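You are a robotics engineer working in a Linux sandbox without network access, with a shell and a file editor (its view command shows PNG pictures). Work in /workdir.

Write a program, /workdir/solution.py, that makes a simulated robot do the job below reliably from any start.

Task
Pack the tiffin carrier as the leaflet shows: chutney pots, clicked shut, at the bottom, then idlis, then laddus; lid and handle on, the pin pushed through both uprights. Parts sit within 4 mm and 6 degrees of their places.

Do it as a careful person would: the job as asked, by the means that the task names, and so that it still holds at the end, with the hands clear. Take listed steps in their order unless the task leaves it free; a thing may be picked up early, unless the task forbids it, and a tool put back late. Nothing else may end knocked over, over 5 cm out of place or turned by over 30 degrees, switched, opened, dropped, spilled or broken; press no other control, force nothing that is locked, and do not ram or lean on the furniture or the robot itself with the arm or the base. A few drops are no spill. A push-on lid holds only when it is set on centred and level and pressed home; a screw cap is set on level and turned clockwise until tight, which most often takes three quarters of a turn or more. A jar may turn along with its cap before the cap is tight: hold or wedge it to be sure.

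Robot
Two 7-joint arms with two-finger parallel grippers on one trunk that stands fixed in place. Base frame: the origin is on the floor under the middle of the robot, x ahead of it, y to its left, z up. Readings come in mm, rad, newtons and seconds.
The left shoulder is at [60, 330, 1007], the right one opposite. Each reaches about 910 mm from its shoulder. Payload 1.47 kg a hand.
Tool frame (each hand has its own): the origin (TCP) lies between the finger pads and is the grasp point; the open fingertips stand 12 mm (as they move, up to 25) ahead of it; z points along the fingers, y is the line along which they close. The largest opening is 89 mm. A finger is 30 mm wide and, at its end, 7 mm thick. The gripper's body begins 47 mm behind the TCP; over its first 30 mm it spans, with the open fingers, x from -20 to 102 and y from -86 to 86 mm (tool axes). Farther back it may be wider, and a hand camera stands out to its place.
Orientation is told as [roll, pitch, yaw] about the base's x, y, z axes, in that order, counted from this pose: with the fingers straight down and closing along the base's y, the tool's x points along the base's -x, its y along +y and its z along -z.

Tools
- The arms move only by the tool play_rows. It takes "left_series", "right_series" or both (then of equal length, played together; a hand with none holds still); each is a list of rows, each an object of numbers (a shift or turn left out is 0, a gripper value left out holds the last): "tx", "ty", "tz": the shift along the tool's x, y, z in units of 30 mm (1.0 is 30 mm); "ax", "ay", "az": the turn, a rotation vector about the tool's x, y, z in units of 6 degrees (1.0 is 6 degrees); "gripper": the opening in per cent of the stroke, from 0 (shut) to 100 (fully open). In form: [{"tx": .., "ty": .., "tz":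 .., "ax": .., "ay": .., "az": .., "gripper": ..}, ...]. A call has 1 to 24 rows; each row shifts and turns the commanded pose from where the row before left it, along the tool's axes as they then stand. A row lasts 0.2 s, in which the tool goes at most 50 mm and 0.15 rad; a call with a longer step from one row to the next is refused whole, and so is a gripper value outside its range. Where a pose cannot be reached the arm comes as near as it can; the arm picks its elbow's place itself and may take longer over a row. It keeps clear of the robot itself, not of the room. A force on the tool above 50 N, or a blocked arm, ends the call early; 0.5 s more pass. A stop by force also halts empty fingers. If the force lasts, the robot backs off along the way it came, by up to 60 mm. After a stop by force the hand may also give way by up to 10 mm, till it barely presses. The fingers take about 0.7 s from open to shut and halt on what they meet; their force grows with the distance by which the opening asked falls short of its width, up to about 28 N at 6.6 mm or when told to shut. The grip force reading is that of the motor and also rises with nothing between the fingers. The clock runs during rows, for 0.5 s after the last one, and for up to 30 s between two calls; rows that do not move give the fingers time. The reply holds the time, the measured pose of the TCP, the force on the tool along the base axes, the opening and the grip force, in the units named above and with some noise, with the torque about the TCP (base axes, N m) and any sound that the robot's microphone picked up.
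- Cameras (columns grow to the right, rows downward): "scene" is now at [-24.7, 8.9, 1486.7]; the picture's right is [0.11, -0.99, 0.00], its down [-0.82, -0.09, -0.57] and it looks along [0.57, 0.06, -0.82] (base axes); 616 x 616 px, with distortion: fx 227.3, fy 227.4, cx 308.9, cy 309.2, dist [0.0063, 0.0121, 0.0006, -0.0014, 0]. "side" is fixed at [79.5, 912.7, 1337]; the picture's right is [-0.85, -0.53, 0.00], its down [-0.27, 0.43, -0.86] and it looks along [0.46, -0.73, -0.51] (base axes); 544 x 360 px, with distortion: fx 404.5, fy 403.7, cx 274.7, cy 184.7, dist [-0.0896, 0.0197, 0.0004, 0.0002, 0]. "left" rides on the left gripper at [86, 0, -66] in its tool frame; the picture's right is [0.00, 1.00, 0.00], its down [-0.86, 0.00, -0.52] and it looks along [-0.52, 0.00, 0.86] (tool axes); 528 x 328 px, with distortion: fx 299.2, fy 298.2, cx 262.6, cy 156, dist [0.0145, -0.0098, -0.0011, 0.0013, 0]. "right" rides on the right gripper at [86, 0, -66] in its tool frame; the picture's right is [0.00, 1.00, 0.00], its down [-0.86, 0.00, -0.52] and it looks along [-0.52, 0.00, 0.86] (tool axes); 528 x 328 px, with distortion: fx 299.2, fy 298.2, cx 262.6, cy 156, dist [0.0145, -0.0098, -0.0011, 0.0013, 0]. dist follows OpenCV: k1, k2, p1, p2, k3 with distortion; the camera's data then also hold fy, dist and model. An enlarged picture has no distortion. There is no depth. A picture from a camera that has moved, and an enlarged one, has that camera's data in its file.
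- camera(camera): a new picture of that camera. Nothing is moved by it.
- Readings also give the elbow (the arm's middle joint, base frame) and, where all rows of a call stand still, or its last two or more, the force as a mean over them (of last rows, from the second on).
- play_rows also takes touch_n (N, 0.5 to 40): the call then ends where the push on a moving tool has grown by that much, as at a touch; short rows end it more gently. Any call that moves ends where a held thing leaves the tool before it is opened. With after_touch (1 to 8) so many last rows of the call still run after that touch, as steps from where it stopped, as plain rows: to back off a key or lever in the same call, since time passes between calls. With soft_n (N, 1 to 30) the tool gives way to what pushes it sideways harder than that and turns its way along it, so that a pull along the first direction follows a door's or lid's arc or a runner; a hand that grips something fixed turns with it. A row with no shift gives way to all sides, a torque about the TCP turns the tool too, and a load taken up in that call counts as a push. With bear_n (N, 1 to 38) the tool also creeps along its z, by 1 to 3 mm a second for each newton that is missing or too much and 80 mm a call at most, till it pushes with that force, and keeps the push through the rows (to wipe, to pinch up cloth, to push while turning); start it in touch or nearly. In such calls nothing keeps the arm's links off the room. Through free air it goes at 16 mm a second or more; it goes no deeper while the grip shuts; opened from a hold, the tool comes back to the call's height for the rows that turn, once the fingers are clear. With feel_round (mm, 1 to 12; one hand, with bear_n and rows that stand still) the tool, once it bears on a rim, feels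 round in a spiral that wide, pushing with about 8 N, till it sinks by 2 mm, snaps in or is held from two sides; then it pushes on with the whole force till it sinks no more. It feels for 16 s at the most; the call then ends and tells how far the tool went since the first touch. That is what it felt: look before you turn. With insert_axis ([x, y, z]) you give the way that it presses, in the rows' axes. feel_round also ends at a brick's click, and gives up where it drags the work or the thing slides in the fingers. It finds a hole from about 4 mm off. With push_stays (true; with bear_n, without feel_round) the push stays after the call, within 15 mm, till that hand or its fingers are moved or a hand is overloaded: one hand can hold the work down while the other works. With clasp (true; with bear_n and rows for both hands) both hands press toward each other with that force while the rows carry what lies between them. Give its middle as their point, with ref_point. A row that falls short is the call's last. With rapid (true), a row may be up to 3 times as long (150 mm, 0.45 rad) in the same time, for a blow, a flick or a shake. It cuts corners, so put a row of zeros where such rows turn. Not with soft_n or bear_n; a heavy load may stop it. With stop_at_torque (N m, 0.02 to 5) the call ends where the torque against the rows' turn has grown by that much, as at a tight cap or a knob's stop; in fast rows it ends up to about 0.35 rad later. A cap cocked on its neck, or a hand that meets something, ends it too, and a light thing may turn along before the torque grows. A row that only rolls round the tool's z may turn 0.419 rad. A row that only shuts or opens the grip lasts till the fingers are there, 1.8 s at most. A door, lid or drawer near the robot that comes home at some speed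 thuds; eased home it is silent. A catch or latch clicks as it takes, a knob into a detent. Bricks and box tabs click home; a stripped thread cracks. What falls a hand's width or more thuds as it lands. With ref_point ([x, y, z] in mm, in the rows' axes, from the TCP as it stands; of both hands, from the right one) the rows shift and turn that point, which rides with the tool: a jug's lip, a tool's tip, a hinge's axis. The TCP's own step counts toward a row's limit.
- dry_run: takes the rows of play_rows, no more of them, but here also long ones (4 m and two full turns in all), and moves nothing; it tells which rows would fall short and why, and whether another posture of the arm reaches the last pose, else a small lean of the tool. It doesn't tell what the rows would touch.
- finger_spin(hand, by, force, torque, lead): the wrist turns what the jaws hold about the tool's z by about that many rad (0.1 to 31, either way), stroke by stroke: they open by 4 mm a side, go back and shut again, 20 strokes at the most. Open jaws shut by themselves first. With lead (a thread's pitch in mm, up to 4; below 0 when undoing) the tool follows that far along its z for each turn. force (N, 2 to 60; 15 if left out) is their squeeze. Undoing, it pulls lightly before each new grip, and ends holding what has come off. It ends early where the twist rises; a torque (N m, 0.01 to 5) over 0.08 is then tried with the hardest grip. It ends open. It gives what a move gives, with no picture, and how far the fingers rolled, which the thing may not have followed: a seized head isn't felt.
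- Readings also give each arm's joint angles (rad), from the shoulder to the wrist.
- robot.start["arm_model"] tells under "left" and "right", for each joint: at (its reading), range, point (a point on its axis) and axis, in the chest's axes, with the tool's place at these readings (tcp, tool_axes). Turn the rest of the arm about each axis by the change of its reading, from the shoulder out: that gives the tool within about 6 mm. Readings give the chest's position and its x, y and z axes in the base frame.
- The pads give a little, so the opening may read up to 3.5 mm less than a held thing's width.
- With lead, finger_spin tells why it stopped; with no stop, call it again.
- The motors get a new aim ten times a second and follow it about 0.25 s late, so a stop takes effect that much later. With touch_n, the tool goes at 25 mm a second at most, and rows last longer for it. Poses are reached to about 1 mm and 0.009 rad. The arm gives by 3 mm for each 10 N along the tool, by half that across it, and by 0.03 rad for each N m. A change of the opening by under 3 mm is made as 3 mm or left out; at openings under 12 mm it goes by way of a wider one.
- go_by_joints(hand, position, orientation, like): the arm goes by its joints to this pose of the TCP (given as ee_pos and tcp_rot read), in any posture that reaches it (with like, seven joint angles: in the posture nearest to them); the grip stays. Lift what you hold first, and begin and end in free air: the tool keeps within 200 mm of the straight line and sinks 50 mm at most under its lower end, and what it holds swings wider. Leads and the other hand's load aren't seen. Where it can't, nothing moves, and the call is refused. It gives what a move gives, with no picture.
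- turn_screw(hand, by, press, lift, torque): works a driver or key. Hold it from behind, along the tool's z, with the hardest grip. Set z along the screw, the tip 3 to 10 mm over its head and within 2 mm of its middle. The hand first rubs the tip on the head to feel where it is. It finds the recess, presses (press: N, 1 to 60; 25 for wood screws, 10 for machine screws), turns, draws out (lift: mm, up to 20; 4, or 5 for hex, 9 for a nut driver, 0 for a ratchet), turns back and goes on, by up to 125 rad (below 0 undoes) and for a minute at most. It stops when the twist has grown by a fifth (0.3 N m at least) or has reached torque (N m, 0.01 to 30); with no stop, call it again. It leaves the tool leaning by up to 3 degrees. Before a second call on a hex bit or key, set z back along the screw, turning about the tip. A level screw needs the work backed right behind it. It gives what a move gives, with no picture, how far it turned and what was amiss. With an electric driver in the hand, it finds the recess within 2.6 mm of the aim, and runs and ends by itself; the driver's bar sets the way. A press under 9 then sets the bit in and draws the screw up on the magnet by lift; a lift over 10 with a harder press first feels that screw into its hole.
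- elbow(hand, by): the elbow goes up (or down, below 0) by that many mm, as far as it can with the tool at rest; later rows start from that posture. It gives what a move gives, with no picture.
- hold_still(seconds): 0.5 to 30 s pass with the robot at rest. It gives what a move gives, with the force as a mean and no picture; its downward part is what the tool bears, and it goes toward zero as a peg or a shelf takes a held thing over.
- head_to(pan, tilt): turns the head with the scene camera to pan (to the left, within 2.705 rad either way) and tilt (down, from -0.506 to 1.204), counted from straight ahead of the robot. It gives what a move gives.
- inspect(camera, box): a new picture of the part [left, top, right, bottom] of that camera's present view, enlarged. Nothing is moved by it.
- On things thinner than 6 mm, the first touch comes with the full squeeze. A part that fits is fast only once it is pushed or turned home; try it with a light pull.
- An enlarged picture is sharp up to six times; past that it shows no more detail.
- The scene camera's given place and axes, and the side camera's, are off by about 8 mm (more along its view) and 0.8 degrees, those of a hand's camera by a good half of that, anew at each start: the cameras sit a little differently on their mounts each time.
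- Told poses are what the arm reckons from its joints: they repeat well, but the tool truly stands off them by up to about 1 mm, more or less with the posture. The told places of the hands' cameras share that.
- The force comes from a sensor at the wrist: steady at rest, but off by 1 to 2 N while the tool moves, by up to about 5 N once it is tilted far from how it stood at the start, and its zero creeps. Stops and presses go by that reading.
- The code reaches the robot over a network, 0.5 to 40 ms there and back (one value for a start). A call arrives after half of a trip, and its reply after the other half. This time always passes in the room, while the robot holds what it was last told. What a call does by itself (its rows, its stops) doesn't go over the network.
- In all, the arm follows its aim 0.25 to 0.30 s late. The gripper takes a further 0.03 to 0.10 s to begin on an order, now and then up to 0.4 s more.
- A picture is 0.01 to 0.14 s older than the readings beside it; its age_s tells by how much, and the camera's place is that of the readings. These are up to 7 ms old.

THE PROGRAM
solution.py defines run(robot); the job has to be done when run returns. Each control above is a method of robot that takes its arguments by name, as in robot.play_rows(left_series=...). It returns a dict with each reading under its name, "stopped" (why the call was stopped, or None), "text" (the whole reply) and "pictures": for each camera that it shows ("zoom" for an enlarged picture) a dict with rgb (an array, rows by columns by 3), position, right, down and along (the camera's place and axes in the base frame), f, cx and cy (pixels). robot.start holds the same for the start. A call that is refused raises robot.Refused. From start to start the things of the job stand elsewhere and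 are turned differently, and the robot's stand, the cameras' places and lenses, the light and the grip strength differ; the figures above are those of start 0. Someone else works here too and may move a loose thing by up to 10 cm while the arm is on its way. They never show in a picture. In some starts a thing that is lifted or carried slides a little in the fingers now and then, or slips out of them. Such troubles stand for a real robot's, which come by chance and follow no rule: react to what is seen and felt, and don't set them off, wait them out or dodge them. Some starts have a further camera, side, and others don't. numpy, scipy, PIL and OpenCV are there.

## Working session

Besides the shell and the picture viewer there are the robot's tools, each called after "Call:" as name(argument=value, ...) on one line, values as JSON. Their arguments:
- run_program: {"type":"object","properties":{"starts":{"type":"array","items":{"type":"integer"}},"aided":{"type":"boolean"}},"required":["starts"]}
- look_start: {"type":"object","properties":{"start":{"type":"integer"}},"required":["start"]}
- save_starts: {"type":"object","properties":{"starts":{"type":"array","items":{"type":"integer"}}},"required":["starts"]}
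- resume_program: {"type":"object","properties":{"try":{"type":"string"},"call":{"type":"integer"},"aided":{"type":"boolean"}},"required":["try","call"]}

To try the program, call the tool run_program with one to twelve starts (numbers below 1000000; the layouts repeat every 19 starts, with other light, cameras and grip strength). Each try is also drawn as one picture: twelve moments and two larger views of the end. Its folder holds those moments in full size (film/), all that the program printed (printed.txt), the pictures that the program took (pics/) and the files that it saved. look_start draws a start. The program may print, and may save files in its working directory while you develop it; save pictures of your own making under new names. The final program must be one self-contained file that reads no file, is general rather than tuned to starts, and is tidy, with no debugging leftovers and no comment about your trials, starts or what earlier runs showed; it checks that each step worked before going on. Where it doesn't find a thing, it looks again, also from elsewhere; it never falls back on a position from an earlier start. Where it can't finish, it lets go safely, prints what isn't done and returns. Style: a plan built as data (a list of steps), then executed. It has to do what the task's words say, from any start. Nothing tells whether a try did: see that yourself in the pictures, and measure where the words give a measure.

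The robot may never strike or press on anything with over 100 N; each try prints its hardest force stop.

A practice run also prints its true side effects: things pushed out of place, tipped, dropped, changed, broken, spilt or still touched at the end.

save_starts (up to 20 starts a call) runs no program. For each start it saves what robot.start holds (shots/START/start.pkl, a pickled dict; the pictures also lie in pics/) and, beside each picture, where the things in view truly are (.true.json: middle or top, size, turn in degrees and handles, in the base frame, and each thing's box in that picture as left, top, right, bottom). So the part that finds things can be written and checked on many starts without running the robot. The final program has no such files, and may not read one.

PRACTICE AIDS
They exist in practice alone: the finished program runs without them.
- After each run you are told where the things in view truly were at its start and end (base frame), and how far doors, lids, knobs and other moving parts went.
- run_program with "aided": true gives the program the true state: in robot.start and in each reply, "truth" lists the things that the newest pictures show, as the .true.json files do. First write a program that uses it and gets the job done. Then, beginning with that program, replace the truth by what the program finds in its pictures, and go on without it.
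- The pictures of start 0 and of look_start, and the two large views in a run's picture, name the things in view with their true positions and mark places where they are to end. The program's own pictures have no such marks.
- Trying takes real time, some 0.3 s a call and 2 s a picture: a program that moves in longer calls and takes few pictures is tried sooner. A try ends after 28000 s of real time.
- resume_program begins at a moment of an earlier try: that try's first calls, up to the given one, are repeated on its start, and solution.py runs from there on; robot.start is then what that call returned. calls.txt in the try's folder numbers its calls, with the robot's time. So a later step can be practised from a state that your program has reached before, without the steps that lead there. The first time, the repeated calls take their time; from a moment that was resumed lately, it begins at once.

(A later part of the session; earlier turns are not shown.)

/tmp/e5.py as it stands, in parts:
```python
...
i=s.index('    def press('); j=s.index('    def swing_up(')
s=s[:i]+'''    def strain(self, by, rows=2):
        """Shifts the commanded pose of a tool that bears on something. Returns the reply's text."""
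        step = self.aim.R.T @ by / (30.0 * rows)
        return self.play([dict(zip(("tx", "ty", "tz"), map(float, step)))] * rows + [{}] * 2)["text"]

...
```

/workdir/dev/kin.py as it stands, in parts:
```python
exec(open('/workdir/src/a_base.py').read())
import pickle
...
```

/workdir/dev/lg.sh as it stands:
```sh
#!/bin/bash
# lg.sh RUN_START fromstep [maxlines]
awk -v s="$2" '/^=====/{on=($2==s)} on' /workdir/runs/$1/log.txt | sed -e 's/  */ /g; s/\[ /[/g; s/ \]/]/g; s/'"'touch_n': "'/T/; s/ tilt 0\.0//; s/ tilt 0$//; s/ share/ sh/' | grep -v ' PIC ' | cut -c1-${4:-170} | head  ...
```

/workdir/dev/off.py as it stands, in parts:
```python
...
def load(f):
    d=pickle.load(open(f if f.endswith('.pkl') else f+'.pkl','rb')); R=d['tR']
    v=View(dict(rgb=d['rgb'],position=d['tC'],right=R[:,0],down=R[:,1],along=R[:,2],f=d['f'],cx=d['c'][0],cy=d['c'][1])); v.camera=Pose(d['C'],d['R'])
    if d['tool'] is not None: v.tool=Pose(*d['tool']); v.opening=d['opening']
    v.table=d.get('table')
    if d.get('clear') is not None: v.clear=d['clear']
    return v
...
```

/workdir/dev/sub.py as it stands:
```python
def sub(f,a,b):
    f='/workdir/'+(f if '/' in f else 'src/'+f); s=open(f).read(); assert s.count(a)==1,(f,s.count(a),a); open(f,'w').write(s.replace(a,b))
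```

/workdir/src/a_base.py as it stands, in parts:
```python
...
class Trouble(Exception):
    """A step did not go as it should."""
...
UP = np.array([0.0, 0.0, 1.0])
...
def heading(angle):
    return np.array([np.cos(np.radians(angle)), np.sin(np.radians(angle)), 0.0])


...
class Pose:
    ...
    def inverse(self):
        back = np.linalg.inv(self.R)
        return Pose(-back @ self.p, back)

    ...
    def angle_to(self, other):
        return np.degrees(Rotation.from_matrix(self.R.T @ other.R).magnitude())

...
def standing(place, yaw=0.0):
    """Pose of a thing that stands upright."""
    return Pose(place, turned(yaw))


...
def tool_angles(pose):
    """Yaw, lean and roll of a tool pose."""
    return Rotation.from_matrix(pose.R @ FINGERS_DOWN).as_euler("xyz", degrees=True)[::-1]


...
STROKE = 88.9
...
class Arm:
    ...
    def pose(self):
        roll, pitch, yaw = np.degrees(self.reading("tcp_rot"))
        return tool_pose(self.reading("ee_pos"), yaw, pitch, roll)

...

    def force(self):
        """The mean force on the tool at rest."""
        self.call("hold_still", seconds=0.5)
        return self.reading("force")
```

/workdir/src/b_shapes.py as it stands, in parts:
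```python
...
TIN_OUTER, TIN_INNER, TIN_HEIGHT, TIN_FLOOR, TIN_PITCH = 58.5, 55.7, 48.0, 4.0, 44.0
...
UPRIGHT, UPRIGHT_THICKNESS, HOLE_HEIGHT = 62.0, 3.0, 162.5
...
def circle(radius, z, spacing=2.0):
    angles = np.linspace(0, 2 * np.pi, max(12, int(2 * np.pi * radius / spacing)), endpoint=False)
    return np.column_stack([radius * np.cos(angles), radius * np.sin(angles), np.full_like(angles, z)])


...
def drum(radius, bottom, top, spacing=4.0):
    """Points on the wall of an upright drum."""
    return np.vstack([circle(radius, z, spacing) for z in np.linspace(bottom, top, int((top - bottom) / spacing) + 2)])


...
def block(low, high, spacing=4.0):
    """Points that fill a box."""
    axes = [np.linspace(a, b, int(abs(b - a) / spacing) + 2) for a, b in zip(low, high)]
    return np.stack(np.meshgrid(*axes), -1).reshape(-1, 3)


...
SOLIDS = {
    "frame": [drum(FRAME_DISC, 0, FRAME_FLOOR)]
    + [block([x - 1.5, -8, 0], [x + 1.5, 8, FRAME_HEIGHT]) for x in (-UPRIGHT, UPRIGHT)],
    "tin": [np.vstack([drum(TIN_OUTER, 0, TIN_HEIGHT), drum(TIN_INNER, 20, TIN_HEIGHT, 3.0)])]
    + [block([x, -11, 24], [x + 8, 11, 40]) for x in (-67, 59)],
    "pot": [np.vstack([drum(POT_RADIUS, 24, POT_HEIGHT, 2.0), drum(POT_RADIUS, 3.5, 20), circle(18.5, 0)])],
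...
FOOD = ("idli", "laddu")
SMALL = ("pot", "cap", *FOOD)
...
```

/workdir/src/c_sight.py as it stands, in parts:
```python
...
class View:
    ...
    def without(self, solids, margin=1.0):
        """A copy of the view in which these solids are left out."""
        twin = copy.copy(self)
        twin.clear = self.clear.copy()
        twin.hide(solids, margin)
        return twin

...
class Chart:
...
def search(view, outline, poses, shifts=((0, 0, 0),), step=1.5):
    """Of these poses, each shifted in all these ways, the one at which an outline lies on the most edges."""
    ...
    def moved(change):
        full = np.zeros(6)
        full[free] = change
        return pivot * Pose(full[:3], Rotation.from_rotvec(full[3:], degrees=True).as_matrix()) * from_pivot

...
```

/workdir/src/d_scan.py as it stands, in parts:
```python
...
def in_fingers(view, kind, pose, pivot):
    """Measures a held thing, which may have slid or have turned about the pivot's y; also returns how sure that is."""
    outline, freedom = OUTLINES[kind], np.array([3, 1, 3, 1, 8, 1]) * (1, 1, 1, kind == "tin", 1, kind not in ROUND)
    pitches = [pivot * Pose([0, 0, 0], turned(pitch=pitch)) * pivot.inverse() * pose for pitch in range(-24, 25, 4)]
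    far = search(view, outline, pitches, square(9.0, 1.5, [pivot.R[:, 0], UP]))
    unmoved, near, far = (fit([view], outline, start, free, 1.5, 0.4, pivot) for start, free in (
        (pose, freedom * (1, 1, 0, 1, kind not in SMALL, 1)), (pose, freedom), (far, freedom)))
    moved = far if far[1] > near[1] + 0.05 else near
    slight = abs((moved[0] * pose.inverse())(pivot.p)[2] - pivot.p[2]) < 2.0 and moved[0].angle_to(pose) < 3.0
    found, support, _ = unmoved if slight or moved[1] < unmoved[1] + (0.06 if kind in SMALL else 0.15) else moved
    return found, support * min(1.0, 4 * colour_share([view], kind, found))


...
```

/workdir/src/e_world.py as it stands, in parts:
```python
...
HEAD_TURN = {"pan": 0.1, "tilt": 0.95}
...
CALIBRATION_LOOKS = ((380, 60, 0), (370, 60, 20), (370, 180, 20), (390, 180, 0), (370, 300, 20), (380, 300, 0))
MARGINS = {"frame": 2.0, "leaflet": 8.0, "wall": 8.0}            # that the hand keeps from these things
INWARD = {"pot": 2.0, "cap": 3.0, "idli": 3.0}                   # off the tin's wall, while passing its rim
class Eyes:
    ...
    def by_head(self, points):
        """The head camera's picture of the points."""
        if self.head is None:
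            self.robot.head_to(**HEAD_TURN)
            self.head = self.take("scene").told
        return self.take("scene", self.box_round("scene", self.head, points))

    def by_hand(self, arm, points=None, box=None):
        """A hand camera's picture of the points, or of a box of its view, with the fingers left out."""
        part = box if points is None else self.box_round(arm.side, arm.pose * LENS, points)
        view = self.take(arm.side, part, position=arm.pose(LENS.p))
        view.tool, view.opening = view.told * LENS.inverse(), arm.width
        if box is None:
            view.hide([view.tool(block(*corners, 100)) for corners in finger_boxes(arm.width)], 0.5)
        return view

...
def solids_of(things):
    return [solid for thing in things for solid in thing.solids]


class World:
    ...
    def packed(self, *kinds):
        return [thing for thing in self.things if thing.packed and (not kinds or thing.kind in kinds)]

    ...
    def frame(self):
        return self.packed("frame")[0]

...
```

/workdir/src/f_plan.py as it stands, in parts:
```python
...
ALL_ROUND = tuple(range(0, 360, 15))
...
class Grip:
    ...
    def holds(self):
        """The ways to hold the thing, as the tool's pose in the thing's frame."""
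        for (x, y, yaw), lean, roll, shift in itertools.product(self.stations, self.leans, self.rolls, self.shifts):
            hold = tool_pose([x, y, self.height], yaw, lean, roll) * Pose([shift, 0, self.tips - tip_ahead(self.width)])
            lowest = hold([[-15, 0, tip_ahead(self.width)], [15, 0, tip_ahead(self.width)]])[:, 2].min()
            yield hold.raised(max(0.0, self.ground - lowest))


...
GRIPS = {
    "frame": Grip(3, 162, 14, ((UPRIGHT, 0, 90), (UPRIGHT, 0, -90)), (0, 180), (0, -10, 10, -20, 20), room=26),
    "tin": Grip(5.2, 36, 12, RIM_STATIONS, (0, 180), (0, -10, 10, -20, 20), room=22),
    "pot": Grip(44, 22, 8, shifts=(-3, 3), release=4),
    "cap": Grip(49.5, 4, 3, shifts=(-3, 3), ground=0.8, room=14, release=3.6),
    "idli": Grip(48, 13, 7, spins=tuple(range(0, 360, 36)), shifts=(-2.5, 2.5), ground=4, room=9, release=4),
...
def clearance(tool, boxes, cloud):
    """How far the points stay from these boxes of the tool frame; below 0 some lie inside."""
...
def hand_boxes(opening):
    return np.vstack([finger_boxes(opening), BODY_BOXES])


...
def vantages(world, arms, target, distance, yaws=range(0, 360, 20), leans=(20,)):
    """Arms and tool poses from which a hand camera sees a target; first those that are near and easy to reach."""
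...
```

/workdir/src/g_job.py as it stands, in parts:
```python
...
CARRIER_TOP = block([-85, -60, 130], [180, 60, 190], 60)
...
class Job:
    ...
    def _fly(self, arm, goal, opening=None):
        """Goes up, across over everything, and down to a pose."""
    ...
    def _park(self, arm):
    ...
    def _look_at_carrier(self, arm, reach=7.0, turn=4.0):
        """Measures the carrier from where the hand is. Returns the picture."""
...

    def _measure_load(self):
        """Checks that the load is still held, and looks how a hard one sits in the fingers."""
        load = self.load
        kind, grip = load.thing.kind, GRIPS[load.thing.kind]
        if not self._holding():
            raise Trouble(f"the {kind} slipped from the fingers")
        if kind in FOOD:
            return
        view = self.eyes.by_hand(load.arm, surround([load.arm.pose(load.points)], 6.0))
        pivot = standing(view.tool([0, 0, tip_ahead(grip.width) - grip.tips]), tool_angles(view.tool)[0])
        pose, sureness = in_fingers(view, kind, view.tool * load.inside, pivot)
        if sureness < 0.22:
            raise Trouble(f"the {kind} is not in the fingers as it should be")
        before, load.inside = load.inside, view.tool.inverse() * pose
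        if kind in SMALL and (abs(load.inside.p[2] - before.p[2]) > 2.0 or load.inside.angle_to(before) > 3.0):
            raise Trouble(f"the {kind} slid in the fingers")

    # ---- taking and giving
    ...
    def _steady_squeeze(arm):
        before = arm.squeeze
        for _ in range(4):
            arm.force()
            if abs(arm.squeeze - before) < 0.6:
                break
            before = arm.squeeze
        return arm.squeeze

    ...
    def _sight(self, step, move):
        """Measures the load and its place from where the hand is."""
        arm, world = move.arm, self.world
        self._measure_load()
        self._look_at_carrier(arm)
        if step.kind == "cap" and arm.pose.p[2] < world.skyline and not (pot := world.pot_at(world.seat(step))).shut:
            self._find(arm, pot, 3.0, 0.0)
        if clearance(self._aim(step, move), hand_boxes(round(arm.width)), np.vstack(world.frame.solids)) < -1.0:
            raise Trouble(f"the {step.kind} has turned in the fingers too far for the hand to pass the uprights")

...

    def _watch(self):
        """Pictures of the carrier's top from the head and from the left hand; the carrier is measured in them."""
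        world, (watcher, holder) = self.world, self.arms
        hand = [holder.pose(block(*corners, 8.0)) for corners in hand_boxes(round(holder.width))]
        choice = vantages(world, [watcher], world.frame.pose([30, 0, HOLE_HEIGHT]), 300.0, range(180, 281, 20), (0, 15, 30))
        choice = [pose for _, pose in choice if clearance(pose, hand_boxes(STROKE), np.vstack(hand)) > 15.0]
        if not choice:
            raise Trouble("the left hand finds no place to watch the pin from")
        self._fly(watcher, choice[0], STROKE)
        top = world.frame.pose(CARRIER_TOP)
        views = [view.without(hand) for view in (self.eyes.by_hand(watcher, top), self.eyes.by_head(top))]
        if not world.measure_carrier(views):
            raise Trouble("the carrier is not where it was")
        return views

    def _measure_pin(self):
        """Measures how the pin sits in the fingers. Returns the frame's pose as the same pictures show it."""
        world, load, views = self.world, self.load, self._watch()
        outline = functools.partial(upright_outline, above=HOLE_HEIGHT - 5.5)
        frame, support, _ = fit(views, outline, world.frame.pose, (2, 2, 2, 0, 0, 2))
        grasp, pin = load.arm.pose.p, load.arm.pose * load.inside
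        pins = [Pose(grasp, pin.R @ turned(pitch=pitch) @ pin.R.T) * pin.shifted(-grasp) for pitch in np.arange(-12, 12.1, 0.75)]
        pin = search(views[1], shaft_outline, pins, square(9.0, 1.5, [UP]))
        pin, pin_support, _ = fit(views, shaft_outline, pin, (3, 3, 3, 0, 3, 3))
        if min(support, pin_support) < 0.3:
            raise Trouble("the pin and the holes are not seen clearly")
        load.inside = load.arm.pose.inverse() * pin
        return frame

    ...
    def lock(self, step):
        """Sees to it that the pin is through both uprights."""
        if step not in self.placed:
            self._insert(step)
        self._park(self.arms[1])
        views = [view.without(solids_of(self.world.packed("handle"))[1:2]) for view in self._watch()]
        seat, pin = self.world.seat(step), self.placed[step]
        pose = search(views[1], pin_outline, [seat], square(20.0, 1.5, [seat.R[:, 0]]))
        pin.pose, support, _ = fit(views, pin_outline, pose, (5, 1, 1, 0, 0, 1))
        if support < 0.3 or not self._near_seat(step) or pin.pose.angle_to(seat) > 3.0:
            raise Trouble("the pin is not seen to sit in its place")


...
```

```bash
cd /workdir; cp -r src /tmp/src_old3; python3 - <<'P'
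exec(open('dev/sub.py').read())
sub('a_base.py','''    def force(self):
        """The mean force on the tool at rest."""''','''    def rest(self):
        """Lets the arm come to rest. Returns the mean force on the tool."""''')
import re
s=open('src/g_job.py').read(); s=s.replace('arm.force()','arm.rest()'); open('src/g_job.py','w').write(s)
sub('e_world.py','''            self.robot.head_to(**HEAD_TURN)
''','''            self.robot.head_to(**HEAD_TURN)
            self.robot.hold_still(seconds=1.0)
''')
sub('e_world.py','''        part = box if points is None else''','''        arm.rest()                             # a picture is a little older than the readings beside it
        part = box if points is None else''')
sub('e_world.py','MARGINS = {"frame": 2.0, ','MARGINS = {"frame": 2.0, "tin": 0.1, ')
sub('b_shapes.py','''    "tin": [np.vstack([drum(TIN_OUTER, 0, TIN_HEIGHT), drum(TIN_INNER, 20, TIN_HEIGHT, 3.0)])]''',
'''    "tin": [np.vstack([drum(TIN_OUTER, 0, TIN_HEIGHT), *(circle(TIN_INNER, z, 1.3) for z in np.arange(8, TIN_HEIGHT + 1, 4))])]''')
sub('d_scan.py','''    slight = abs((moved[0] * pose.inverse())(pivot.p)[2] - pivot.p[2]) < 2.0 and moved[0].angle_to(pose) < 3.0
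''','''    slight = (moved[0] * pose.inverse())(pivot.p)[2] > pivot.p[2] - 2.0 and moved[0].angle_to(pose) < 3.0
''')
sub('g_job.py','''    def _measure_load(self):
        """Checks that the load is still held, and looks how a hard one sits in the fingers."""''','''    def _measure_load(self):
        """Checks that the load is still held, and looks how a hard one sits in the fingers. Returns whether it slid."""''')
sub('g_job.py','''        if kind in FOOD:
            return
        view =''','''        if kind in FOOD:
            return False
        view =''')
sub('g_job.py','''        if kind in SMALL and (abs(load.inside.p[2] - before.p[2]) > 2.0 or load.inside.angle_to(before) > 3.0):
            raise Trouble(f"the {kind} slid in the fingers")
''','''        return load.inside.p[2] - before.p[2] > 2.0 or load.inside.angle_to(before) > 3.0
''')
sub('g_job.py','''        self._measure_load()
        self._look_at_carrier(arm)
''','''        if self._measure_load() and step.kind in SMALL and self.tries[step] < 4:
            raise Trouble(f"the {step.kind} slid in the fingers")
        self._look_at_carrier(arm)
''')
sub('g_job.py','''    def _watch(self):
        """Pictures of the carrier's top from the head and from the left hand; the carrier is measured in them."""
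        world, (watcher, holder) = self.world, self.arms
        hand = [holder.pose(block(*corners, 8.0)) for corners in hand_boxes(round(holder.width))]
        choice = vantages(world, [watcher], world.frame.pose([30, 0, HOLE_HEIGHT]), 300.0, range(180, 281, 20), (0, 15, 30))
        choice = [pose for _, pose in choice if clearance(pose, hand_boxes(STROKE), np.vstack(hand)) > 15.0]
        if not choice:
            raise Trouble("the left hand finds no place to watch the pin from")
        self._fly(watcher, choice[0], STROKE)
        top = world.frame.pose(CARRIER_TOP)
        views = [view.without(hand) for view in (self.eyes.by_hand(watcher, top), self.eyes.by_head(top))]
''','''    def _watch(self, closely):
        """Pictures of the carrier's top from the head and, if closely, from the left hand; it is measured in them."""
        world, (watcher, holder), views = self.world, self.arms, []
        hand = [holder.pose(block(*corners, 8.0)) for corners in hand_boxes(round(holder.width))]
        top = world.frame.pose(CARRIER_TOP)
        if closely:
            choice = vantages(world, [watcher], world.frame.pose([30, 0, HOLE_HEIGHT]), 300.0, range(180, 281, 20), (0, 15, 30))
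            choice = [pose for _, pose in choice if clearance(pose, hand_boxes(STROKE), np.vstack(hand)) > 15.0]
            if not choice:
                raise Trouble("the left hand finds no place to watch the pin from")
            self._fly(watcher, choice[0], STROKE)
            views.append(self.eyes.by_hand(watcher, top))
        self._park(watcher)
        views = [view.without(hand) for view in (self.eyes.by_head(top), *views)]
''')
sub('g_job.py','self.world, self.load, self._watch()','self.world, self.load, self._watch(closely=True)')
sub('g_job.py','pin = search(views[1], shaft_outline','pin = search(views[0], shaft_outline')
sub('g_job.py','''                    self._watch()
''','''                    self._watch(closely=False)
''')
sub('g_job.py','''        views = [view.without(solids_of(self.world.packed("handle"))[1:2]) for view in self._watch()]
''','''        bar = solids_of(self.world.packed("handle"))[1:2]
        views = [view.without(bar) for view in self._watch(closely=self.tries[step] > 1)]
''')
sub('g_job.py','pose = search(views[1], pin_outline','pose = search(views[0], pin_outline')
P
dev/build.sh 0 /workdir/runs/038_start40/state20.pkl; (timeout 560 python3 dev/plan_test.py > /tmp/plan.txt 2>&1 &) ; grep '=====' runs/038_start40/log.txt | tail -9
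```

```text
2234 lines
===== 18 put the lid on try 0 call 497 t 795.9 cpu 67
===== 19 put the handle on try 0 call 518 t 839.5 cpu 69
===== 20 push the pin through try 0 call 539 t 881.2 cpu 69
===== 20 push the pin through try 1 call 574 t 934.2 cpu 71
===== 20 push the pin through try 2 call 694 t 1095.9 cpu 76
===== 20 push the pin through try 3 call 815 t 1255.7 cpu 83
===== 20 push the pin through try 4 call 937 t 1416.0 cpu 89
===== 20 push the pin through try 5 call 1058 t 1577.7 cpu 95
===== 20 push the pin through try 6 call 1151 t 1705.2 cpu 102
```

Call:
resume_program(try="038_start40", call=539, aided=true)

```text
start 40: the program ran to its end; ended at 934 s after 28 calls; force stops 0; side effects: none; picture: runs/039_start40/film.png
truly, at the start (base frame, mm): tiffin carrier frame middle [706.0, 133.0, 830.0], turned 157.0 degrees; tiffin tin middle [684.0, 308.0, 764.0], turned -78.0 degrees; tiffin tin middle [657.0, 524.0, 764.0], turned -130.0 degrees; tiffin tin middle [462.0, 561.0, 764.0], turned -30.0 degrees; green chutney pot middle [550.0, 340.0, 755.0], turned -113.0 degrees; small idli middle [714.0, -6.0, 755.0], turned -88.0 degrees; boondi laddu middle [641.0, -14.0, 761.0], turned -88.0 degrees; green chutney pot middle [502.0, 258.0, 755.0], turned -58.0 degrees; small idli middle [717.0, -83.0, 755.0], turned -88.0 degrees; boondi laddu middle [644.0, -86.0, 761.0], turned -88.0 degrees; green chutney pot middle [558.0, 184.0, 755.0], turned -8.0 degrees; small idli middle [720.0, -160.0, 755.0], turned -88.0 degrees; boondi laddu middle [647.0, -157.0, 761.0], turned -88.0 degrees; tiffin lid middle [498.0, 30.0, 749.0], turned -95.0 degrees; tiffin handle middle [651.0, -275.0, 769.0], turned -179.0 degrees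; tiffin locking pin middle [504.0, -252.0, 756.0], turned 177.0 degrees
truly, at the end (base frame, mm): tiffin carrier frame middle [609.0, 104.0, 830.0], turned 90.0 degrees; tiffin tin middle [610.0, 104.0, 768.0], turned -90.0 degrees; tiffin tin middle [610.0, 104.0, 812.0], turned -90.0 degrees; tiffin tin middle [609.0, 104.0, 856.0], turned 90.0 degrees; green chutney pot middle [595.0, 78.0, 763.0], turned -52.0 degrees; small idli middle [639.0, 105.0, 803.0], turned -75.0 degrees; boondi laddu middle [634.0, 104.0, 854.0], turned -114.0 degrees; green chutney pot middle [595.0, 130.0, 763.0], turned -103.0 degrees; small idli middle [595.0, 130.0, 803.0], turned 49.0 degrees; boondi laddu middle [596.0, 125.0, 854.0], turned 28.0 degrees; green chutney pot middle [641.0, 104.0, 763.0], turned 54.0 degrees; small idli middle [595.0, 78.0, 803.0], turned 61.0 degrees; boondi laddu middle [597.0, 82.0, 854.0], turned 169.0 degrees; tiffin lid middle [609.0, 103.0, 884.0], turned 146.0 degrees; tiffin handle middle [610.0, 104.0, 923.0], turned 90.0 degrees; tiffin locking pin middle [609.0, 95.0, 901.0], turned -180.0 degrees
[]
```

```bash
cd /workdir; dev/lg.sh 039_start40 20 70 190; cat /tmp/plan.txt
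```

```text
===== 20 push the pin through try 0 call 0 t 0 cpu 1
 plan pin [503.1 -326. 755.9] ('right', array([-91.2, 0. , 0.]), array([-89.5, 0. , 0.]), np.float64(3.7)) 0.1 s
1 play r 15 t 884.9 [610.7 14.9 1015.7] [-89.5 0.3 -0.1] F [-0.1 -0.2 0.5] w 59.5 0.1 E261,-219,1197 
2 hold [0.9, 0.0, -0.6] 0.2 [0.2, 0.0, 0.7] 0.0 
 fit lid [609.3 101.9 874.9] yaw -119.4 d [0.1 0.2 0.] sup 0.99 sh 0.25 ERR lid [0.3 -1.1 -0.1] -85
 fit upright [609.1 102.5 739.9] yaw -89.5 d [0.2 0.2 0.] sup 0.67 sh 0.15 ERR frame [0.1 -1.5 -0.1] 1
4 play r 8 t 888.3 [432.4 -91.3 991.4] [-58.2 -0.1 -0.1] F [0.1 -0.8 0.2] w 33.6 0.0 E74,-310,1303 
5 play r 16 t 892.1 [503.7 -331.1 822.4] [-91.3 0.1 -0.2] F [-0.2 -0.1 0.6] w 33.6 0.0 E154,-330,1289 
6 hold [0.9, 0.1, -0.8] 0.1 [-0.1, -0.2, 0.6] 0.1 
 fit pin [502.2 -325.9 755.9] yaw 88.8 d [0.7 1.7 0.] sup 0.83 sh 0.62 ERR pin [-0.2 0.6 7.9] -88 tilt 90
8 play r 10 {T4.0} t 896.5 [502.1 -330.2 767.5] [-91.2 0.1 -0.1] F [0.2 -0.1 0.9] w 33.6 0.0 E191,-330,1274 
 short -0.4
9 play r 2 t 898.0 [502.1 -330.4 767.6] [-91.2 0.1 -0.1] F [0.1 -0.1 0.7] w 15.7 27.6 E191,-330,1274 
10 play r 5 t 899.6 [502.6 -330.3 823.2] [-91.2 0.1 -0.1] F [0.3 -0.1 0.] w 15.7 28.2 E152,-330,1289 
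11 play r 7 t 901.5 [502.2 -330.3 992.6] [-91.3 0.1 -0.1] F [-0.1 -0.1 0.4] w 15.7 27.7 E81,-330,1303 
12 play r 15 t 905.1 [588.1 -81.9 991.8] [-83.2 0. 0.] F [0. -0.1 0.5] w 15.7 27.7 E209,-277,1259 
13 play r 8 t 907.2 [611.2 -138. 914.3] [-89.3 0.1 0.1] F [-0.1 0. 0.9] w 15.7 27.8 E223,-288,1252 
14 play l 11 t 910.2 [576.1 59.4 1101.9] [-160. 30. -0.1] F [1.2 -0.2 -0.8] w 88.9 0.0 E131,286,1291 
15 hold [1.2, -0.2, -0.9] 0.1 [0.1, -0.2, 0.2] 27.8 
17 play l 11 t 914.0 [380. 339.9 1200.2] [-120. 0.1 0.1] F [1. -0.2 -0.7] w 88.9 0.0 E-14,341,1295 
 fit lid [609.2 103.3 874.9] yaw -119.4 d [-0.1 1.5 0.] sup 0.80 sh 0.65 ERR lid [0.2 0.3 -0.1] -85
 fit upright [609.2 103.2 739.9] yaw -89.5 d [0.4 -0.6 0.] sup 0.74 sh 0.35 ERR frame [0.2 -0.8 -0.1] 1
 fit upright [609.1 103.2 739.8] yaw -89.6 d [-0.1 -0. -0.1] sup 0.66 sh 1.00 ERR frame [0.1 -0.8 -0.2] 0
 fit shaft [611.2 -133.1 903.3] yaw 90.8 tilt 0.4 d [0.1 0.6 1.5] sup 0.69 sh 0.80 ERR pin [0.2 0.4 9.7] 85 tilt 90
19 play r 1 t 915.3 [610.1 -139.1 911.4] [-89.7 -0.3 0.] F [0.2 -0.6 0.1] w 15.7 27.4 E224,-288,1251 
20 hold [1.2, -0.1, -0.5] 0.0 [0.1, -0.1, 0.3] 28.0 
21 play r 24 {T2.5} t 921.6 [609.5 -56.1 912.5] [-89.5 -0.1 0.1] F [-0.4 -0.3 1.3] w 15.7 27.9 E243,-260,1230 
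22 play r 23 {T2.5} t 926.8 [609.7 15.4 912.] [-89.6 -0.1 0.1] F [-0.1 -0.5 1.2] w 15.7 28.1 E260,-227,1200 
 fit lid [609.9 103. 874.9] yaw -119.3 d [0.2 -0.3 0.] sup 0.74 sh 0.59 ERR lid [0.9 -0. -0.1] -85
 fit upright [609.5 103.1 739.9] yaw -89.5 d [-0.4 0.2 0.] sup 0.73 sh 0.30 ERR frame [0.5 -0.9 -0.1] 1
24 play r 2 t 928.1 [609.7 15.5 911.7] [-89.6 -0.1 -0.4] F [-0.1 -0.2 0.3] w 27.3 0.0 E262,-225,1198 
25 play r 5 t 929.6 [610.4 16.4 966.7] [-89.6 -0.1 -0.4] F [0. -0.1 0.8] w 27.3 0.0 E260,-224,1200 
26 play r 1 t 930.4 [609.8 15.8 989.5] [-89.6 -0.2 -0.5] F [0. -0.7 -0.6] w 27.3 0.0 E260,-222,1199 
27 play r 15 t 934.0 [379. -339.8 1201.2] [-119.9 0.4 0.2] F [0.2 -0.1 0.8] w 27.3 0.2 E-14,-345,1294 
 fit lid [609.9 102.9 874.9] yaw -119.3 d [0.5 0.5 0.] sup 0.75 sh 0.59 ERR lid [0.9 -0.1 -0.1] -85
 fit upright [609.4 103.1 739.9] yaw -89.5 d [-0.1 0.1 0.] sup 0.73 sh 0.55 ERR frame [0.4 -0.9 -0.1] 1
 fit pin [609. 19.2 901.] yaw 90.7 d [-1.2 -0.3 -1.4] sup 0.86 sh 1.00 ERR pin [-0.9 -1.3 8.] -89 tilt 90
 CHECK push the pin through seen [-1.8 1.2 -1.4] TRUE [73.2 0. -9.5] yaw -90.0 tilt 90 
0 33s/5 [l 47mm 3 -> 593,41] tin:l0/3 pot:l0/4(w4.8 n20.0 u8) pot:l8/9(w3.9 n2.6 u2) pot:l8/10(w3.9 n2.6 u2) cap:l0/7(w3.2 n2.8 u8) cap:l12/18(w2.9 n0.5 u6) cap:l12/14(w2.9 n0.5 u6) [l 111mm 0 -> 503,106] tin:l0/3 idl:r4/14(w0.7 n15.9 u7) idl:r12/10(w2.8 n2.0 u6) idl:r12/14(w2.7 n2.0 u7) tin:l0/1 lad:r0/4(w7.4 n20.0 u6) lad:r8/6(w4.6 n5.1 u6) lad:r8/7(w4.6 n5.1 u6) lid:r0/1 han:r0/2 pin:r0/3 slack90 watch17 over26
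1 50s/15 [l 78mm -85 -> 626,56] tin:l0/3 pot:l0/4(w4.8 n20.0 u8) pot:l8/10(w3.9 n2.6 u2) pot:l8/11(w3.9 n2.6 u2) cap:l0/7(w3.2 n2.8 u8) cap:l12/12(w2.9 n0.5 u6) cap:l12/14(w2.9 n0.5 u6) tin:l0/1 FETCHr idl:l4/9(w0.7 n15.9 u7) idl:r12/13(w2.7 n2.0 u6) FETCHr idl:l12/9(w2.8 n2.0 u7) tin:l10/5 lad:r8/7(w4.5 n20.0 u6) lad:r16/8(w4.2 n3.9 u9) lad:r0/13(w2.4 n-0.1 u5) lid:l0/2 han:r14/3 pin:r0/3 slack90 watch6 over17
2 41s/13 [l 104mm -67 -> 605,103] tin:l0/2 pot:l4/6(w4.4 n20.0 u7) pot:l8/9(w3.9 n2.6 u2) pot:l8/10(w3.9 n2.6 u2) cap:l0/7(w3.2 n2.8 u8) cap:l12/12(w2.9 n0.5 u6) cap:l12/14(w2.9 n0.5 u6) tin:l0/2 FETCHr idl:l4/10(w0.7 n15.9 u7) idl:r12/12(w2.7 n2.0 u6) FETCHr idl:l12/10(w2.8 n2.0 u7) tin:l0/1 lad:l0/6(w4.0 n20.0 u8) lad:l12/7(w7.7 n2.4 u8) lad:l22/10(w4.5 n2.6 u9) lid:l0/1 han:r14/4 pin:r0/3 slack90 watch11 over20
3 25s/3 [l 0mm 88 -> 493,124] tin:l0/1 pot:l0/4(w4.8 n20.0 u8) pot:l8/9(w3.9 n2.6 u2) pot:l8/11(w3.9 n2.6 u2) cap:r0/9(w3.2 n2.8 u8) cap:l12/12(w2.9 n0.5 u6) cap:l12/15(w2.9 n0.5 u6) tin:l0/2 idl:r4/11(w0.7 n15.9 u7) idl:r12/9(w2.7 n2.0 u6) idl:r12/11(w2.8 n2.0 u7) tin:l0/1 lad:r0/3(w7.4 n20.0 u6) lad:r12/4(w7.7 n2.6 u8) lad:r8/5(w4.6 n5.1 u6) lid:l0/1 han:r0/2 pin:r14/5 slack87 watch14 over25
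4 24s/3 [l 63mm -64 -> 648,-7] tin:l0/3 pot:r4/7(w4.4 n20.0 u7) pot:r8/12(w3.9 n2.6 u2) pot:l8/12(w3.9 n2.6 u2) cap:l4/9(w3.0 n2.8 u7) cap:r12/13(w2.9 n0.5 u6) cap:l12/15(w2.9 n0.5 u6) [r 103mm 0 -> 558,43] tin:l0/1 idl:r4/12(w0.7 n15.9 u7) idl:r12/10(w2.8 n2.0 u6) idl:r12/12(w2.7 n2.0 u7) tin:l0/3 lad:r0/4(w7.4 n20.0 u6) lad:r8/5(w4.6 n5.1 u6) lad:r8/6(w4.6 n5.1 u6) lid:r0/1 han:r0/2 pin:r0/3 slack90 watch11 over25
5 25s/3 [l 45mm -18 -> 585,4] tin:l0/2 pot:l0/4(w4.8 n20.0 u8) pot:l8/9(w3.9 n2.6 u2) pot:l8/10(w3.9 n2.6 u2) cap:l0/7(w3.2 n2.8 u8) cap:r12/12(w2.9 n0.5 u6) cap:l12/14(w2.9 n0.5 u6) tin:l0/1 idl:r4/10(w0.7 n15.9 u7) idl:r12/9(w2.8 n2.0 u7) idl:r12/12(w2.7 n2.0 u7) tin:l0/1 lad:r0/3(w7.4 n20.0 u6) lad:r8/4(w4.6 n5.1 u6) lad:r8/5(w4.6 n5.1 u6) lid:r0/2 han:r0/2 pin:r0/3 slack90 watch7 over20
6 25s/3 tin:l0/1 pot:l0/4(w4.8 n20.0 u8) pot:l8/9(w3.9 n2.6 u2) pot:l8/10(w3.9 n2.6 u2) cap:r0/7(w3.2 n2.8 u8) cap:l12/12(w2.9 n0.5 u6) cap:r8/14(w3.1 n0.6 u3) tin:l0/2 idl:r4/12(w0.7 n15.9 u7) idl:r12/8(w2.7 n2.0 u7) idl:r12/10(w2.8 n2.0 u7) tin:l0/1 lad:r0/3(w7.4 n20.0 u6) lad:r12/4(w7.7 n2.4 u8) lad:r8/5(w4.6 n5.1 u6) lid:l0/1 han:r0/3 pin:r0/3 slack90 watch11 over25
7 27s/3 [l 86mm -50 -> 549,53] tin:l0/1 pot:l0/4(w4.8 n20.0 u8) pot:l8/9(w3.9 n2.6 u2) pot:l8/11(w3.9 n2.6 u2) cap:l0/7(w3.2 n2.8 u8) cap:r12/12(w2.9 n0.5 u6) cap:l12/15(w2.9 n0.5 u6) tin:l0/1 idl:r4/11(w0.7 n15.9 u7) idl:r12/9(w2.7 n2.0 u7) idl:r12/10(w2.8 n2.0 u7) tin:l0/2 lad:r0/3(w7.4 n20.0 u6) lad:r12/4(w7.7 n2.4 u8) lad:r8/5(w4.6 n5.1 u6) lid:l0/1 han:r0/2 pin:r0/3 slack90 watch13 over26
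8 35s/8 [l 185mm -17 -> 548,138] tin:l0/2 pot:l0/4(w4.8 n20.0 u8) pot:l12/11(w3.7 n1.8 u4) pot:l12/16(w3.7 n1.7 u4) cap:l0/7(w3.2 n2.8 u8) cap:l12/12(w2.9 n0.5 u6) cap:l12/14(w2.9 n0.5 u6) [l 57mm 0 -> 508,98] tin:l0/1 idl:r4/16(w0.7 n15.9 u7) idl:r16/15(w2.3 n2.0 u3) idl:r12/14(w2.7 n2.0 u7) tin:l0/4 lad:r8/6(w4.5 n20.0 u6) lad:r12/6(w7.7 n2.3 u8) lad:r8/6(w4.6 n5.1 u6) lid:r0/2 han:r0/2 pin:r0/3 slack90 watch17 over26
11 23s/2 [l 148mm -2 -> 594,-16] tin:l0/3 pot:l4/6(w4.4 n20.0 u7) pot:l8/9(w3.9 n2.6 u2) pot:l8/10(w3.9 n2.6 u2) cap:r0/7(w3.2 n2.8 u8) cap:l8/12(w3.1 n0.6 u3) cap:l12/14(w2.9 n0.5 u6) tin:l0/3 idl:r4/12(w0.7 n15.9 u7) idl:r12/10(w2.8 n2.0 u6) idl:r12/12(w2.7 n2.0 u7) tin:l0/1 lad:r0/4(w7.4 n20.0 u6) lad:r8/5(w4.6 n5.1 u6) lad:r8/6(w4.6 n5.1 u6) lid:r0/1 han:r0/2 pin:r0/3 slack90 watch4 over20
13 26s/4 [l 71mm 35 -> 653,93] tin:l0/3 pot:l0/4(w4.8 n20.0 u8) pot:l8/9(w3.9 n2.6 u2) pot:l8/10(w3.9 n2.6 u2) cap:l0/8(w3.2 n2.8 u8) cap:l8/12(w3.1 n0.6 u3) cap:l8/14(w3.1 n0.6 u3) [l 176mm 0 -> 488,153] tin:l0/1 idl:r4/13(w0.7 n15.9 u7) idl:r12/12(w2.8 n2.0 u6) idl:r12/13(w2.7 n2.0 u7) tin:l10/5 lad:r0/5(w7.4 n20.0 u6) lad:r8/6(w4.6 n5.1 u6) lad:r8/7(w4.6 n5.1 u6) lid:l0/2 han:r10/3 pin:r0/3 slack90 watch18 over25
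15 24s/3 [r 36mm 87 -> 580,-7] tin:l0/2 pot:r0/4(w4.8 n20.0 u8) pot:l8/9(w3.9 n2.6 u2) pot:r8/10(w3.9 n2.6 u2) cap:r0/7(w3.2 n2.8 u8) cap:l12/12(w2.9 n0.5 u6) cap:l12/14(w2.9 n0.5 u6) tin:l0/2 idl:r4/10(w0.7 n15.9 u7) idl:r12/8(w2.7 n2.0 u7) idl:r12/10(w2.8 n2.0 u7) tin:l0/1 lad:r0/3(w7.4 n20.0 u6) lad:r12/4(w7.7 n2.6 u8) lad:r8/5(w4.6 n5.1 u6) lid:r0/2 han:r0/2 pin:r0/3 slack90 watch7 over21
16 30s/4 [l 83mm 83 -> 600,33] tin:l0/3 pot:l0/5(w4.8 n20.0 u8) pot:l8/9(w3.9 n2.6 u2) pot:l8/10(w3.9 n2.6 u2) cap:l0/7(w3.2 n2.8 u8) cap:r12/12(w2.9 n0.5 u6) cap:l12/14(w2.9 n0.5 u6) tin:l0/1 idl:r4/14(w0.7 n15.9 u7) idl:r12/10(w2.8 n2.0 u6) idl:r12/13(w2.7 n2.0 u7) tin:l0/3 lad:r0/6(w7.4 n20.0 u6) lad:r8/6(w4.6 n5.1 u6) lad:r8/6(w4.6 n5.1 u6) lid:l0/2 han:r10/3 pin:r0/3 slack90 watch7 over19
17 23s/3 [r 0mm 68 -> 586,37] tin:l0/2 pot:l0/4(w4.8 n20.0 u8) pot:l8/9(w3.9 n2.6 u2) pot:l8/10(w3.9 n2.6 u2) cap:l0/8(w3.2 n2.8 u8) cap:r12/12(w2.9 n0.5 u6) cap:l12/14(w2.9 n0.5 u6) tin:l0/1 idl:r4/10(w0.7 n15.9 u7) idl:r12/9(w2.7 n2.0 u7) idl:r12/12(w2.8 n2.0 u7) tin:l0/2 lad:r0/3(w7.4 n20.0 u6) lad:r8/4(w4.6 n5.1 u6) lad:r8/6(w4.6 n5.1 u6) lid:l0/1 han:r14/2 pin:r0/3 slack90 watch8 over21
```

View /workdir/runs/039_start40/film.png

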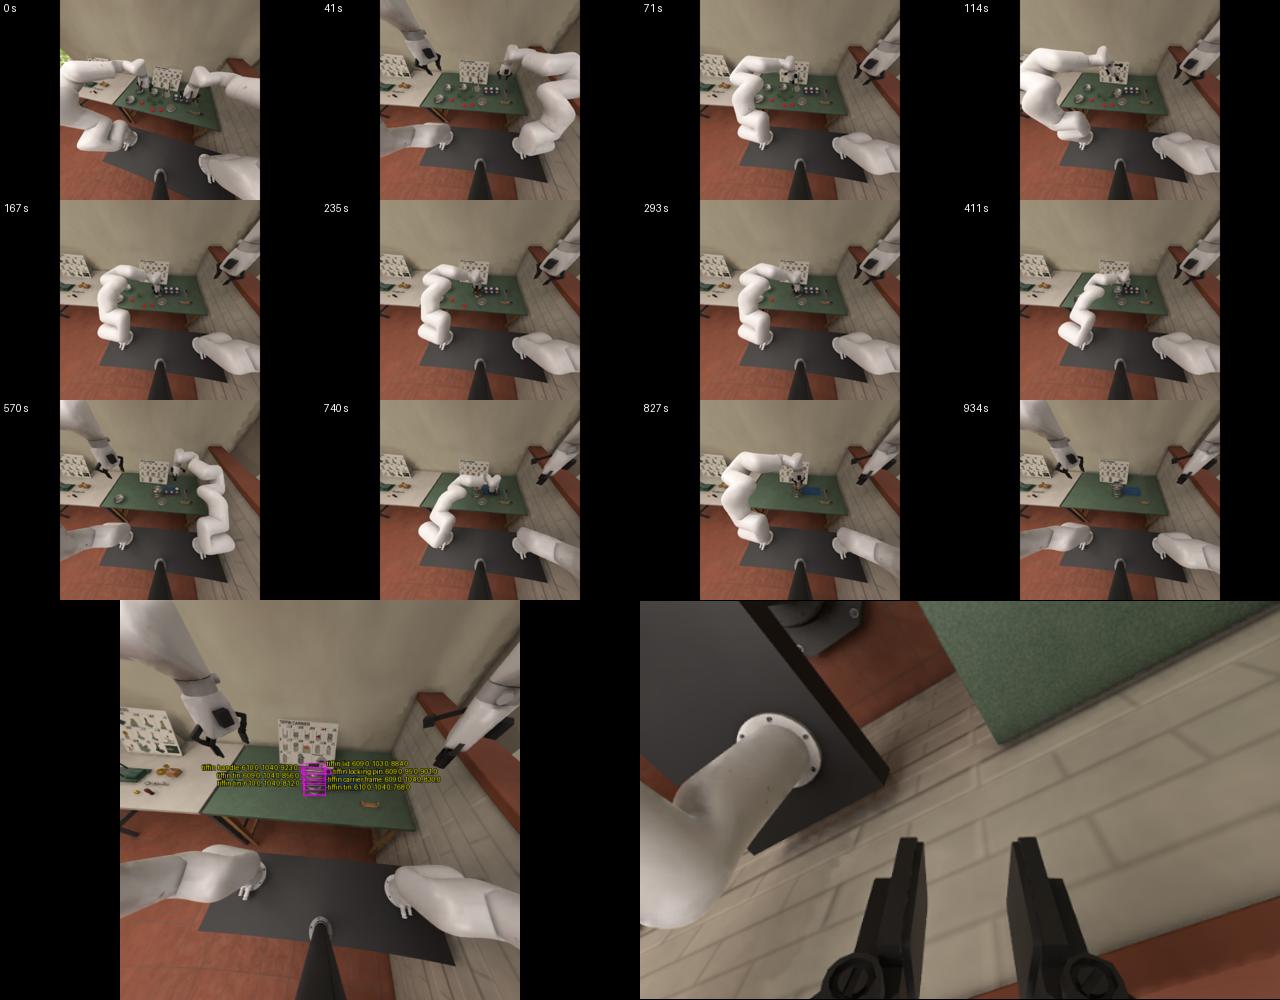

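```bash
cd /workdir; cat > /tmp/p1.py <<'P'
exec(open('/workdir/dev/off.py').read())
np.set_printoptions(precision=1,suppress=True,linewidth=200)
tinc=SOLIDS['tin'][0]+[0,0,48.]; fr=np.vstack(SOLIDS['frame'][1:])
for kind,r in (('idli',29.3),):
  g=GRIPS[kind]; place=standing(r*heading(90)+52*UP,90)
  for hold in g.holds():
    best=[]
    for a in ALL_ROUND:
        tool=place*standing([0,0,0],a)*hold
        best.append((clearance(tool,hand_boxes(g.width+g.release),tinc),clearance(tool,hand_boxes(g.width),tinc),clearance(tool,hand_boxes(g.width+g.release),fr),a))
    best=[b for b in best if b[2]>2]; best.sort(reverse=True)
    print(tool_angles(hold)[1].round(),hold.p,np.array(best[:3]).ravel())
P
python3 /tmp/p1.py; ls /tmp/*leaf* dev/ 2>/dev/null | head -60
```

```text
0.0 [ 2.5  0.  28.9] [  0.6   0.    8.5 180.   -1.2  -0.3   8.5   0.   -3.2  -5.1   5.3 270. ]
0.0 [-2.5  0.  28.9] [  0.6   0.    8.5   0.   -1.2  -0.3   8.5 180.   -3.2  -5.1   6.6  90. ]
-4.0 [ 1.4  0.  29.1] [ -0.2  -0.8   8.5 180.   -1.2  -0.7   8.5   0.   -3.2  -5.2   8.  270. ]
-4.0 [-3.6  0.  28.7] [  1.1   0.7   7.5   0.   -2.3  -1.5   9.6 180.   -3.2  -5.1   9.3  90. ]
4.0 [ 3.6  0.  28.7] [  1.1   0.7   7.5 180.   -2.3  -1.5   8.5   0.   -3.2  -5.1   5.3 270. ]
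4.0 [-1.4  0.  29.1] [ -0.2  -0.8   8.5   0.   -1.2  -0.7   8.5 180.   -3.2  -5.2   5.3 270. ]
-8.0 [ 0.3  0.  29.1] [ -1.1  -1.6   9.4 180.   -1.3  -0.6   7.1   0.   -3.2  -5.2   9.3 270. ]
-8.0 [-4.7  0.  28.8] [  1.8   1.9   2.1   0.   -3.2  -5.1   8.   90.   -3.2  -5.2   8.  270. ]
8.0 [ 4.7  0.  28.8] [  1.8   1.9   2.1 180.   -3.2  -5.1   5.3 270.   -3.2  -5.2   5.3  90. ]
8.0 [-0.3  0.  29.1] [ -1.1  -1.6   8.5   0.   -1.3  -0.6   7.1 180.   -3.2  -5.2   5.3 270. ]
-12.0 [-0.9  0.  29.5] [ -1.7  -2.2  12.4 180.   -3.2  -5.2   4.4 270.   -3.2  -5.2   4.4  90. ]
-12.0 [-5.8  0.  29.5] [ -3.3  -3.1  16.2 180.   -6.2  -5.3  12.  165.   -6.5  -5.4  12.  195. ]
12.0 [ 5.8  0.  29.5] [ -3.3  -3.1  12.    0.   -6.2  -5.3  12.  345.   -6.5  -5.4  12.   15. ]
12.0 [ 0.9  0.  29.5] [ -1.7  -2.2   9.3   0.   -3.2  -5.2   5.3 270.   -3.2  -5.2   5.3  90. ]
-16.0 [-2.   0.  30.2] [ -2.8  -2.5  16.2 180.   -4.8  -3.7  11.3 195.   -5.   -4.1  11.3 165. ]
-16.0 [-6.8  0.  30.2] [ -4.3  -3.3  20.4 180.   -6.6  -6.4  12.2 195.   -7.   -6.   12.2 165. ]
16.0 [ 6.8  0.  30.2] [ -4.3  -3.3  15.7   0.   -6.6  -6.4  12.   15.   -7.   -6.   12.  345. ]
16.0 [ 2.   0.  30.2] [ -2.8  -2.5  12.    0.   -4.8  -3.7  11.3  15.   -5.   -4.1  11.3 345. ]
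-22.0 [-3.6  0.  30.9] [ -3.3  -3.3  22.7 180.   -6.1  -5.   12.8 165.   -6.1  -5.2  12.8 195. ]
-22.0 [-8.3  0.  30.9] [ -5.5  -4.7  26.3 180.   -6.4  -6.7   4.3 210.   -6.6  -6.7  15.1 195. ]
22.0 [ 8.3  0.  30.9] [-5.5 -4.7 22.3  0.  -6.4 -6.7  4.3 30.  -6.6 -6.7 12.8 15. ]
22.0 [ 3.6  0.  30.9] [ -3.3  -3.3  18.1   0.   -6.1  -5.   12.  345.   -6.1  -5.2  12.   15. ]
dev/:
base.py
build.sh
cal1.py
dbg.py
e1.py
e2.py
e3.py
e4.py
harness.py
held_test.py
heldvw.py
k2.py
kin.py
lg.sh
mkworlds.py
mont.py
off.py
old_pictures.py
plan_test.py
refine.py
sub.py
sum.py
vw.py
worlds.pkl
x10.py
x11.py
x12.py
x5.py
x6.py
x7.py
x8.py
x9.py
xlib.py
```

```bash
cd /workdir; ls runs | head -14; for r in runs/00[2-5]*; do echo $r $(ls $r/pics | grep -c png) $(ls $r | grep -v -e pics -e film | tr '\n' ' ' | cut -c1-200); done; ls pics | head; ls /tmp/*.png | head -30
```

```text
002_start0
003_start0
004_start0
005_start0
006_start0
007_start0
008_start0
009_start0
010_start0
011_start0
012_start20
012_start22
012_start23
012_start27
runs/002_start0 13 calls.txt printed.txt solution.py
runs/003_start0 45 calls.txt fin.json fin.png food.json food.png grip_a.json grip_a.png grip_b.json grip_b.png h_a.json h_a.png h_b.json h_b.png leaf.json leaf.png lid_a.json lid_a.png p1.json p1.png p10.json p10.png p1
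runs/004_start0 16 calls.txt fr_a.json fr_a.png fr_b.json fr_b.png printed.txt solution.py t0.json t0.png t1.json t1.png t2.json t2.png t3.json t3.png
runs/005_start0 58 cal_left_0.pkl cal_left_0.png cal_left_1.pkl cal_left_1.png cal_left_2.pkl cal_left_2.png cal_left_3.pkl cal_left_3.png cal_left_4.pkl cal_left_4.png cal_left_5.pkl cal_left_5.png cal_left_6.pkl cal_l
/tmp/a.png
/tmp/b.png
/tmp/c.png
```

```bash
cd /workdir; ls runs/003_start0/*.png | xargs -n1 basename | tr '\n' ' '; python3 - <<'P'
import cv2,numpy as np
r='/workdir/runs/003_start0/'
ims=[cv2.imread(r+f'p{k}.png') for k in (9,10,11,12) if cv2.imread(r+f'p{k}.png') is not None]
print([i.shape for i in ims])
ims=[cv2.resize(i,None,fx=1.6,fy=1.6,interpolation=cv2.INTER_CUBIC) for i in ims]
while len(ims)<4: ims.append(ims[0]*0)
cv2.imwrite('/tmp/a.png',np.vstack([np.hstack(ims[:2]),np.hstack(ims[2:])]))
P
```

```text
film.png fin.png food.png grip_a.png grip_b.png h_a.png h_b.png leaf.png lid_a.png p1.png p10.png p11.png p2.png p3.png p4.png p5.png p6.png p7.png p8.png p9.png pin_a.png pin_b.png pot_a.png pot_b.png tin_a.png tin_b.png tin_c.png top.png [(328, 528, 3), (328, 528, 3), (328, 528, 3)][ WARN:0@0.081] global loadsave.cpp:275 findDecoder imread_('/workdir/runs/003_start0/p12.png'): can't open/read file: check file path/integrity
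```

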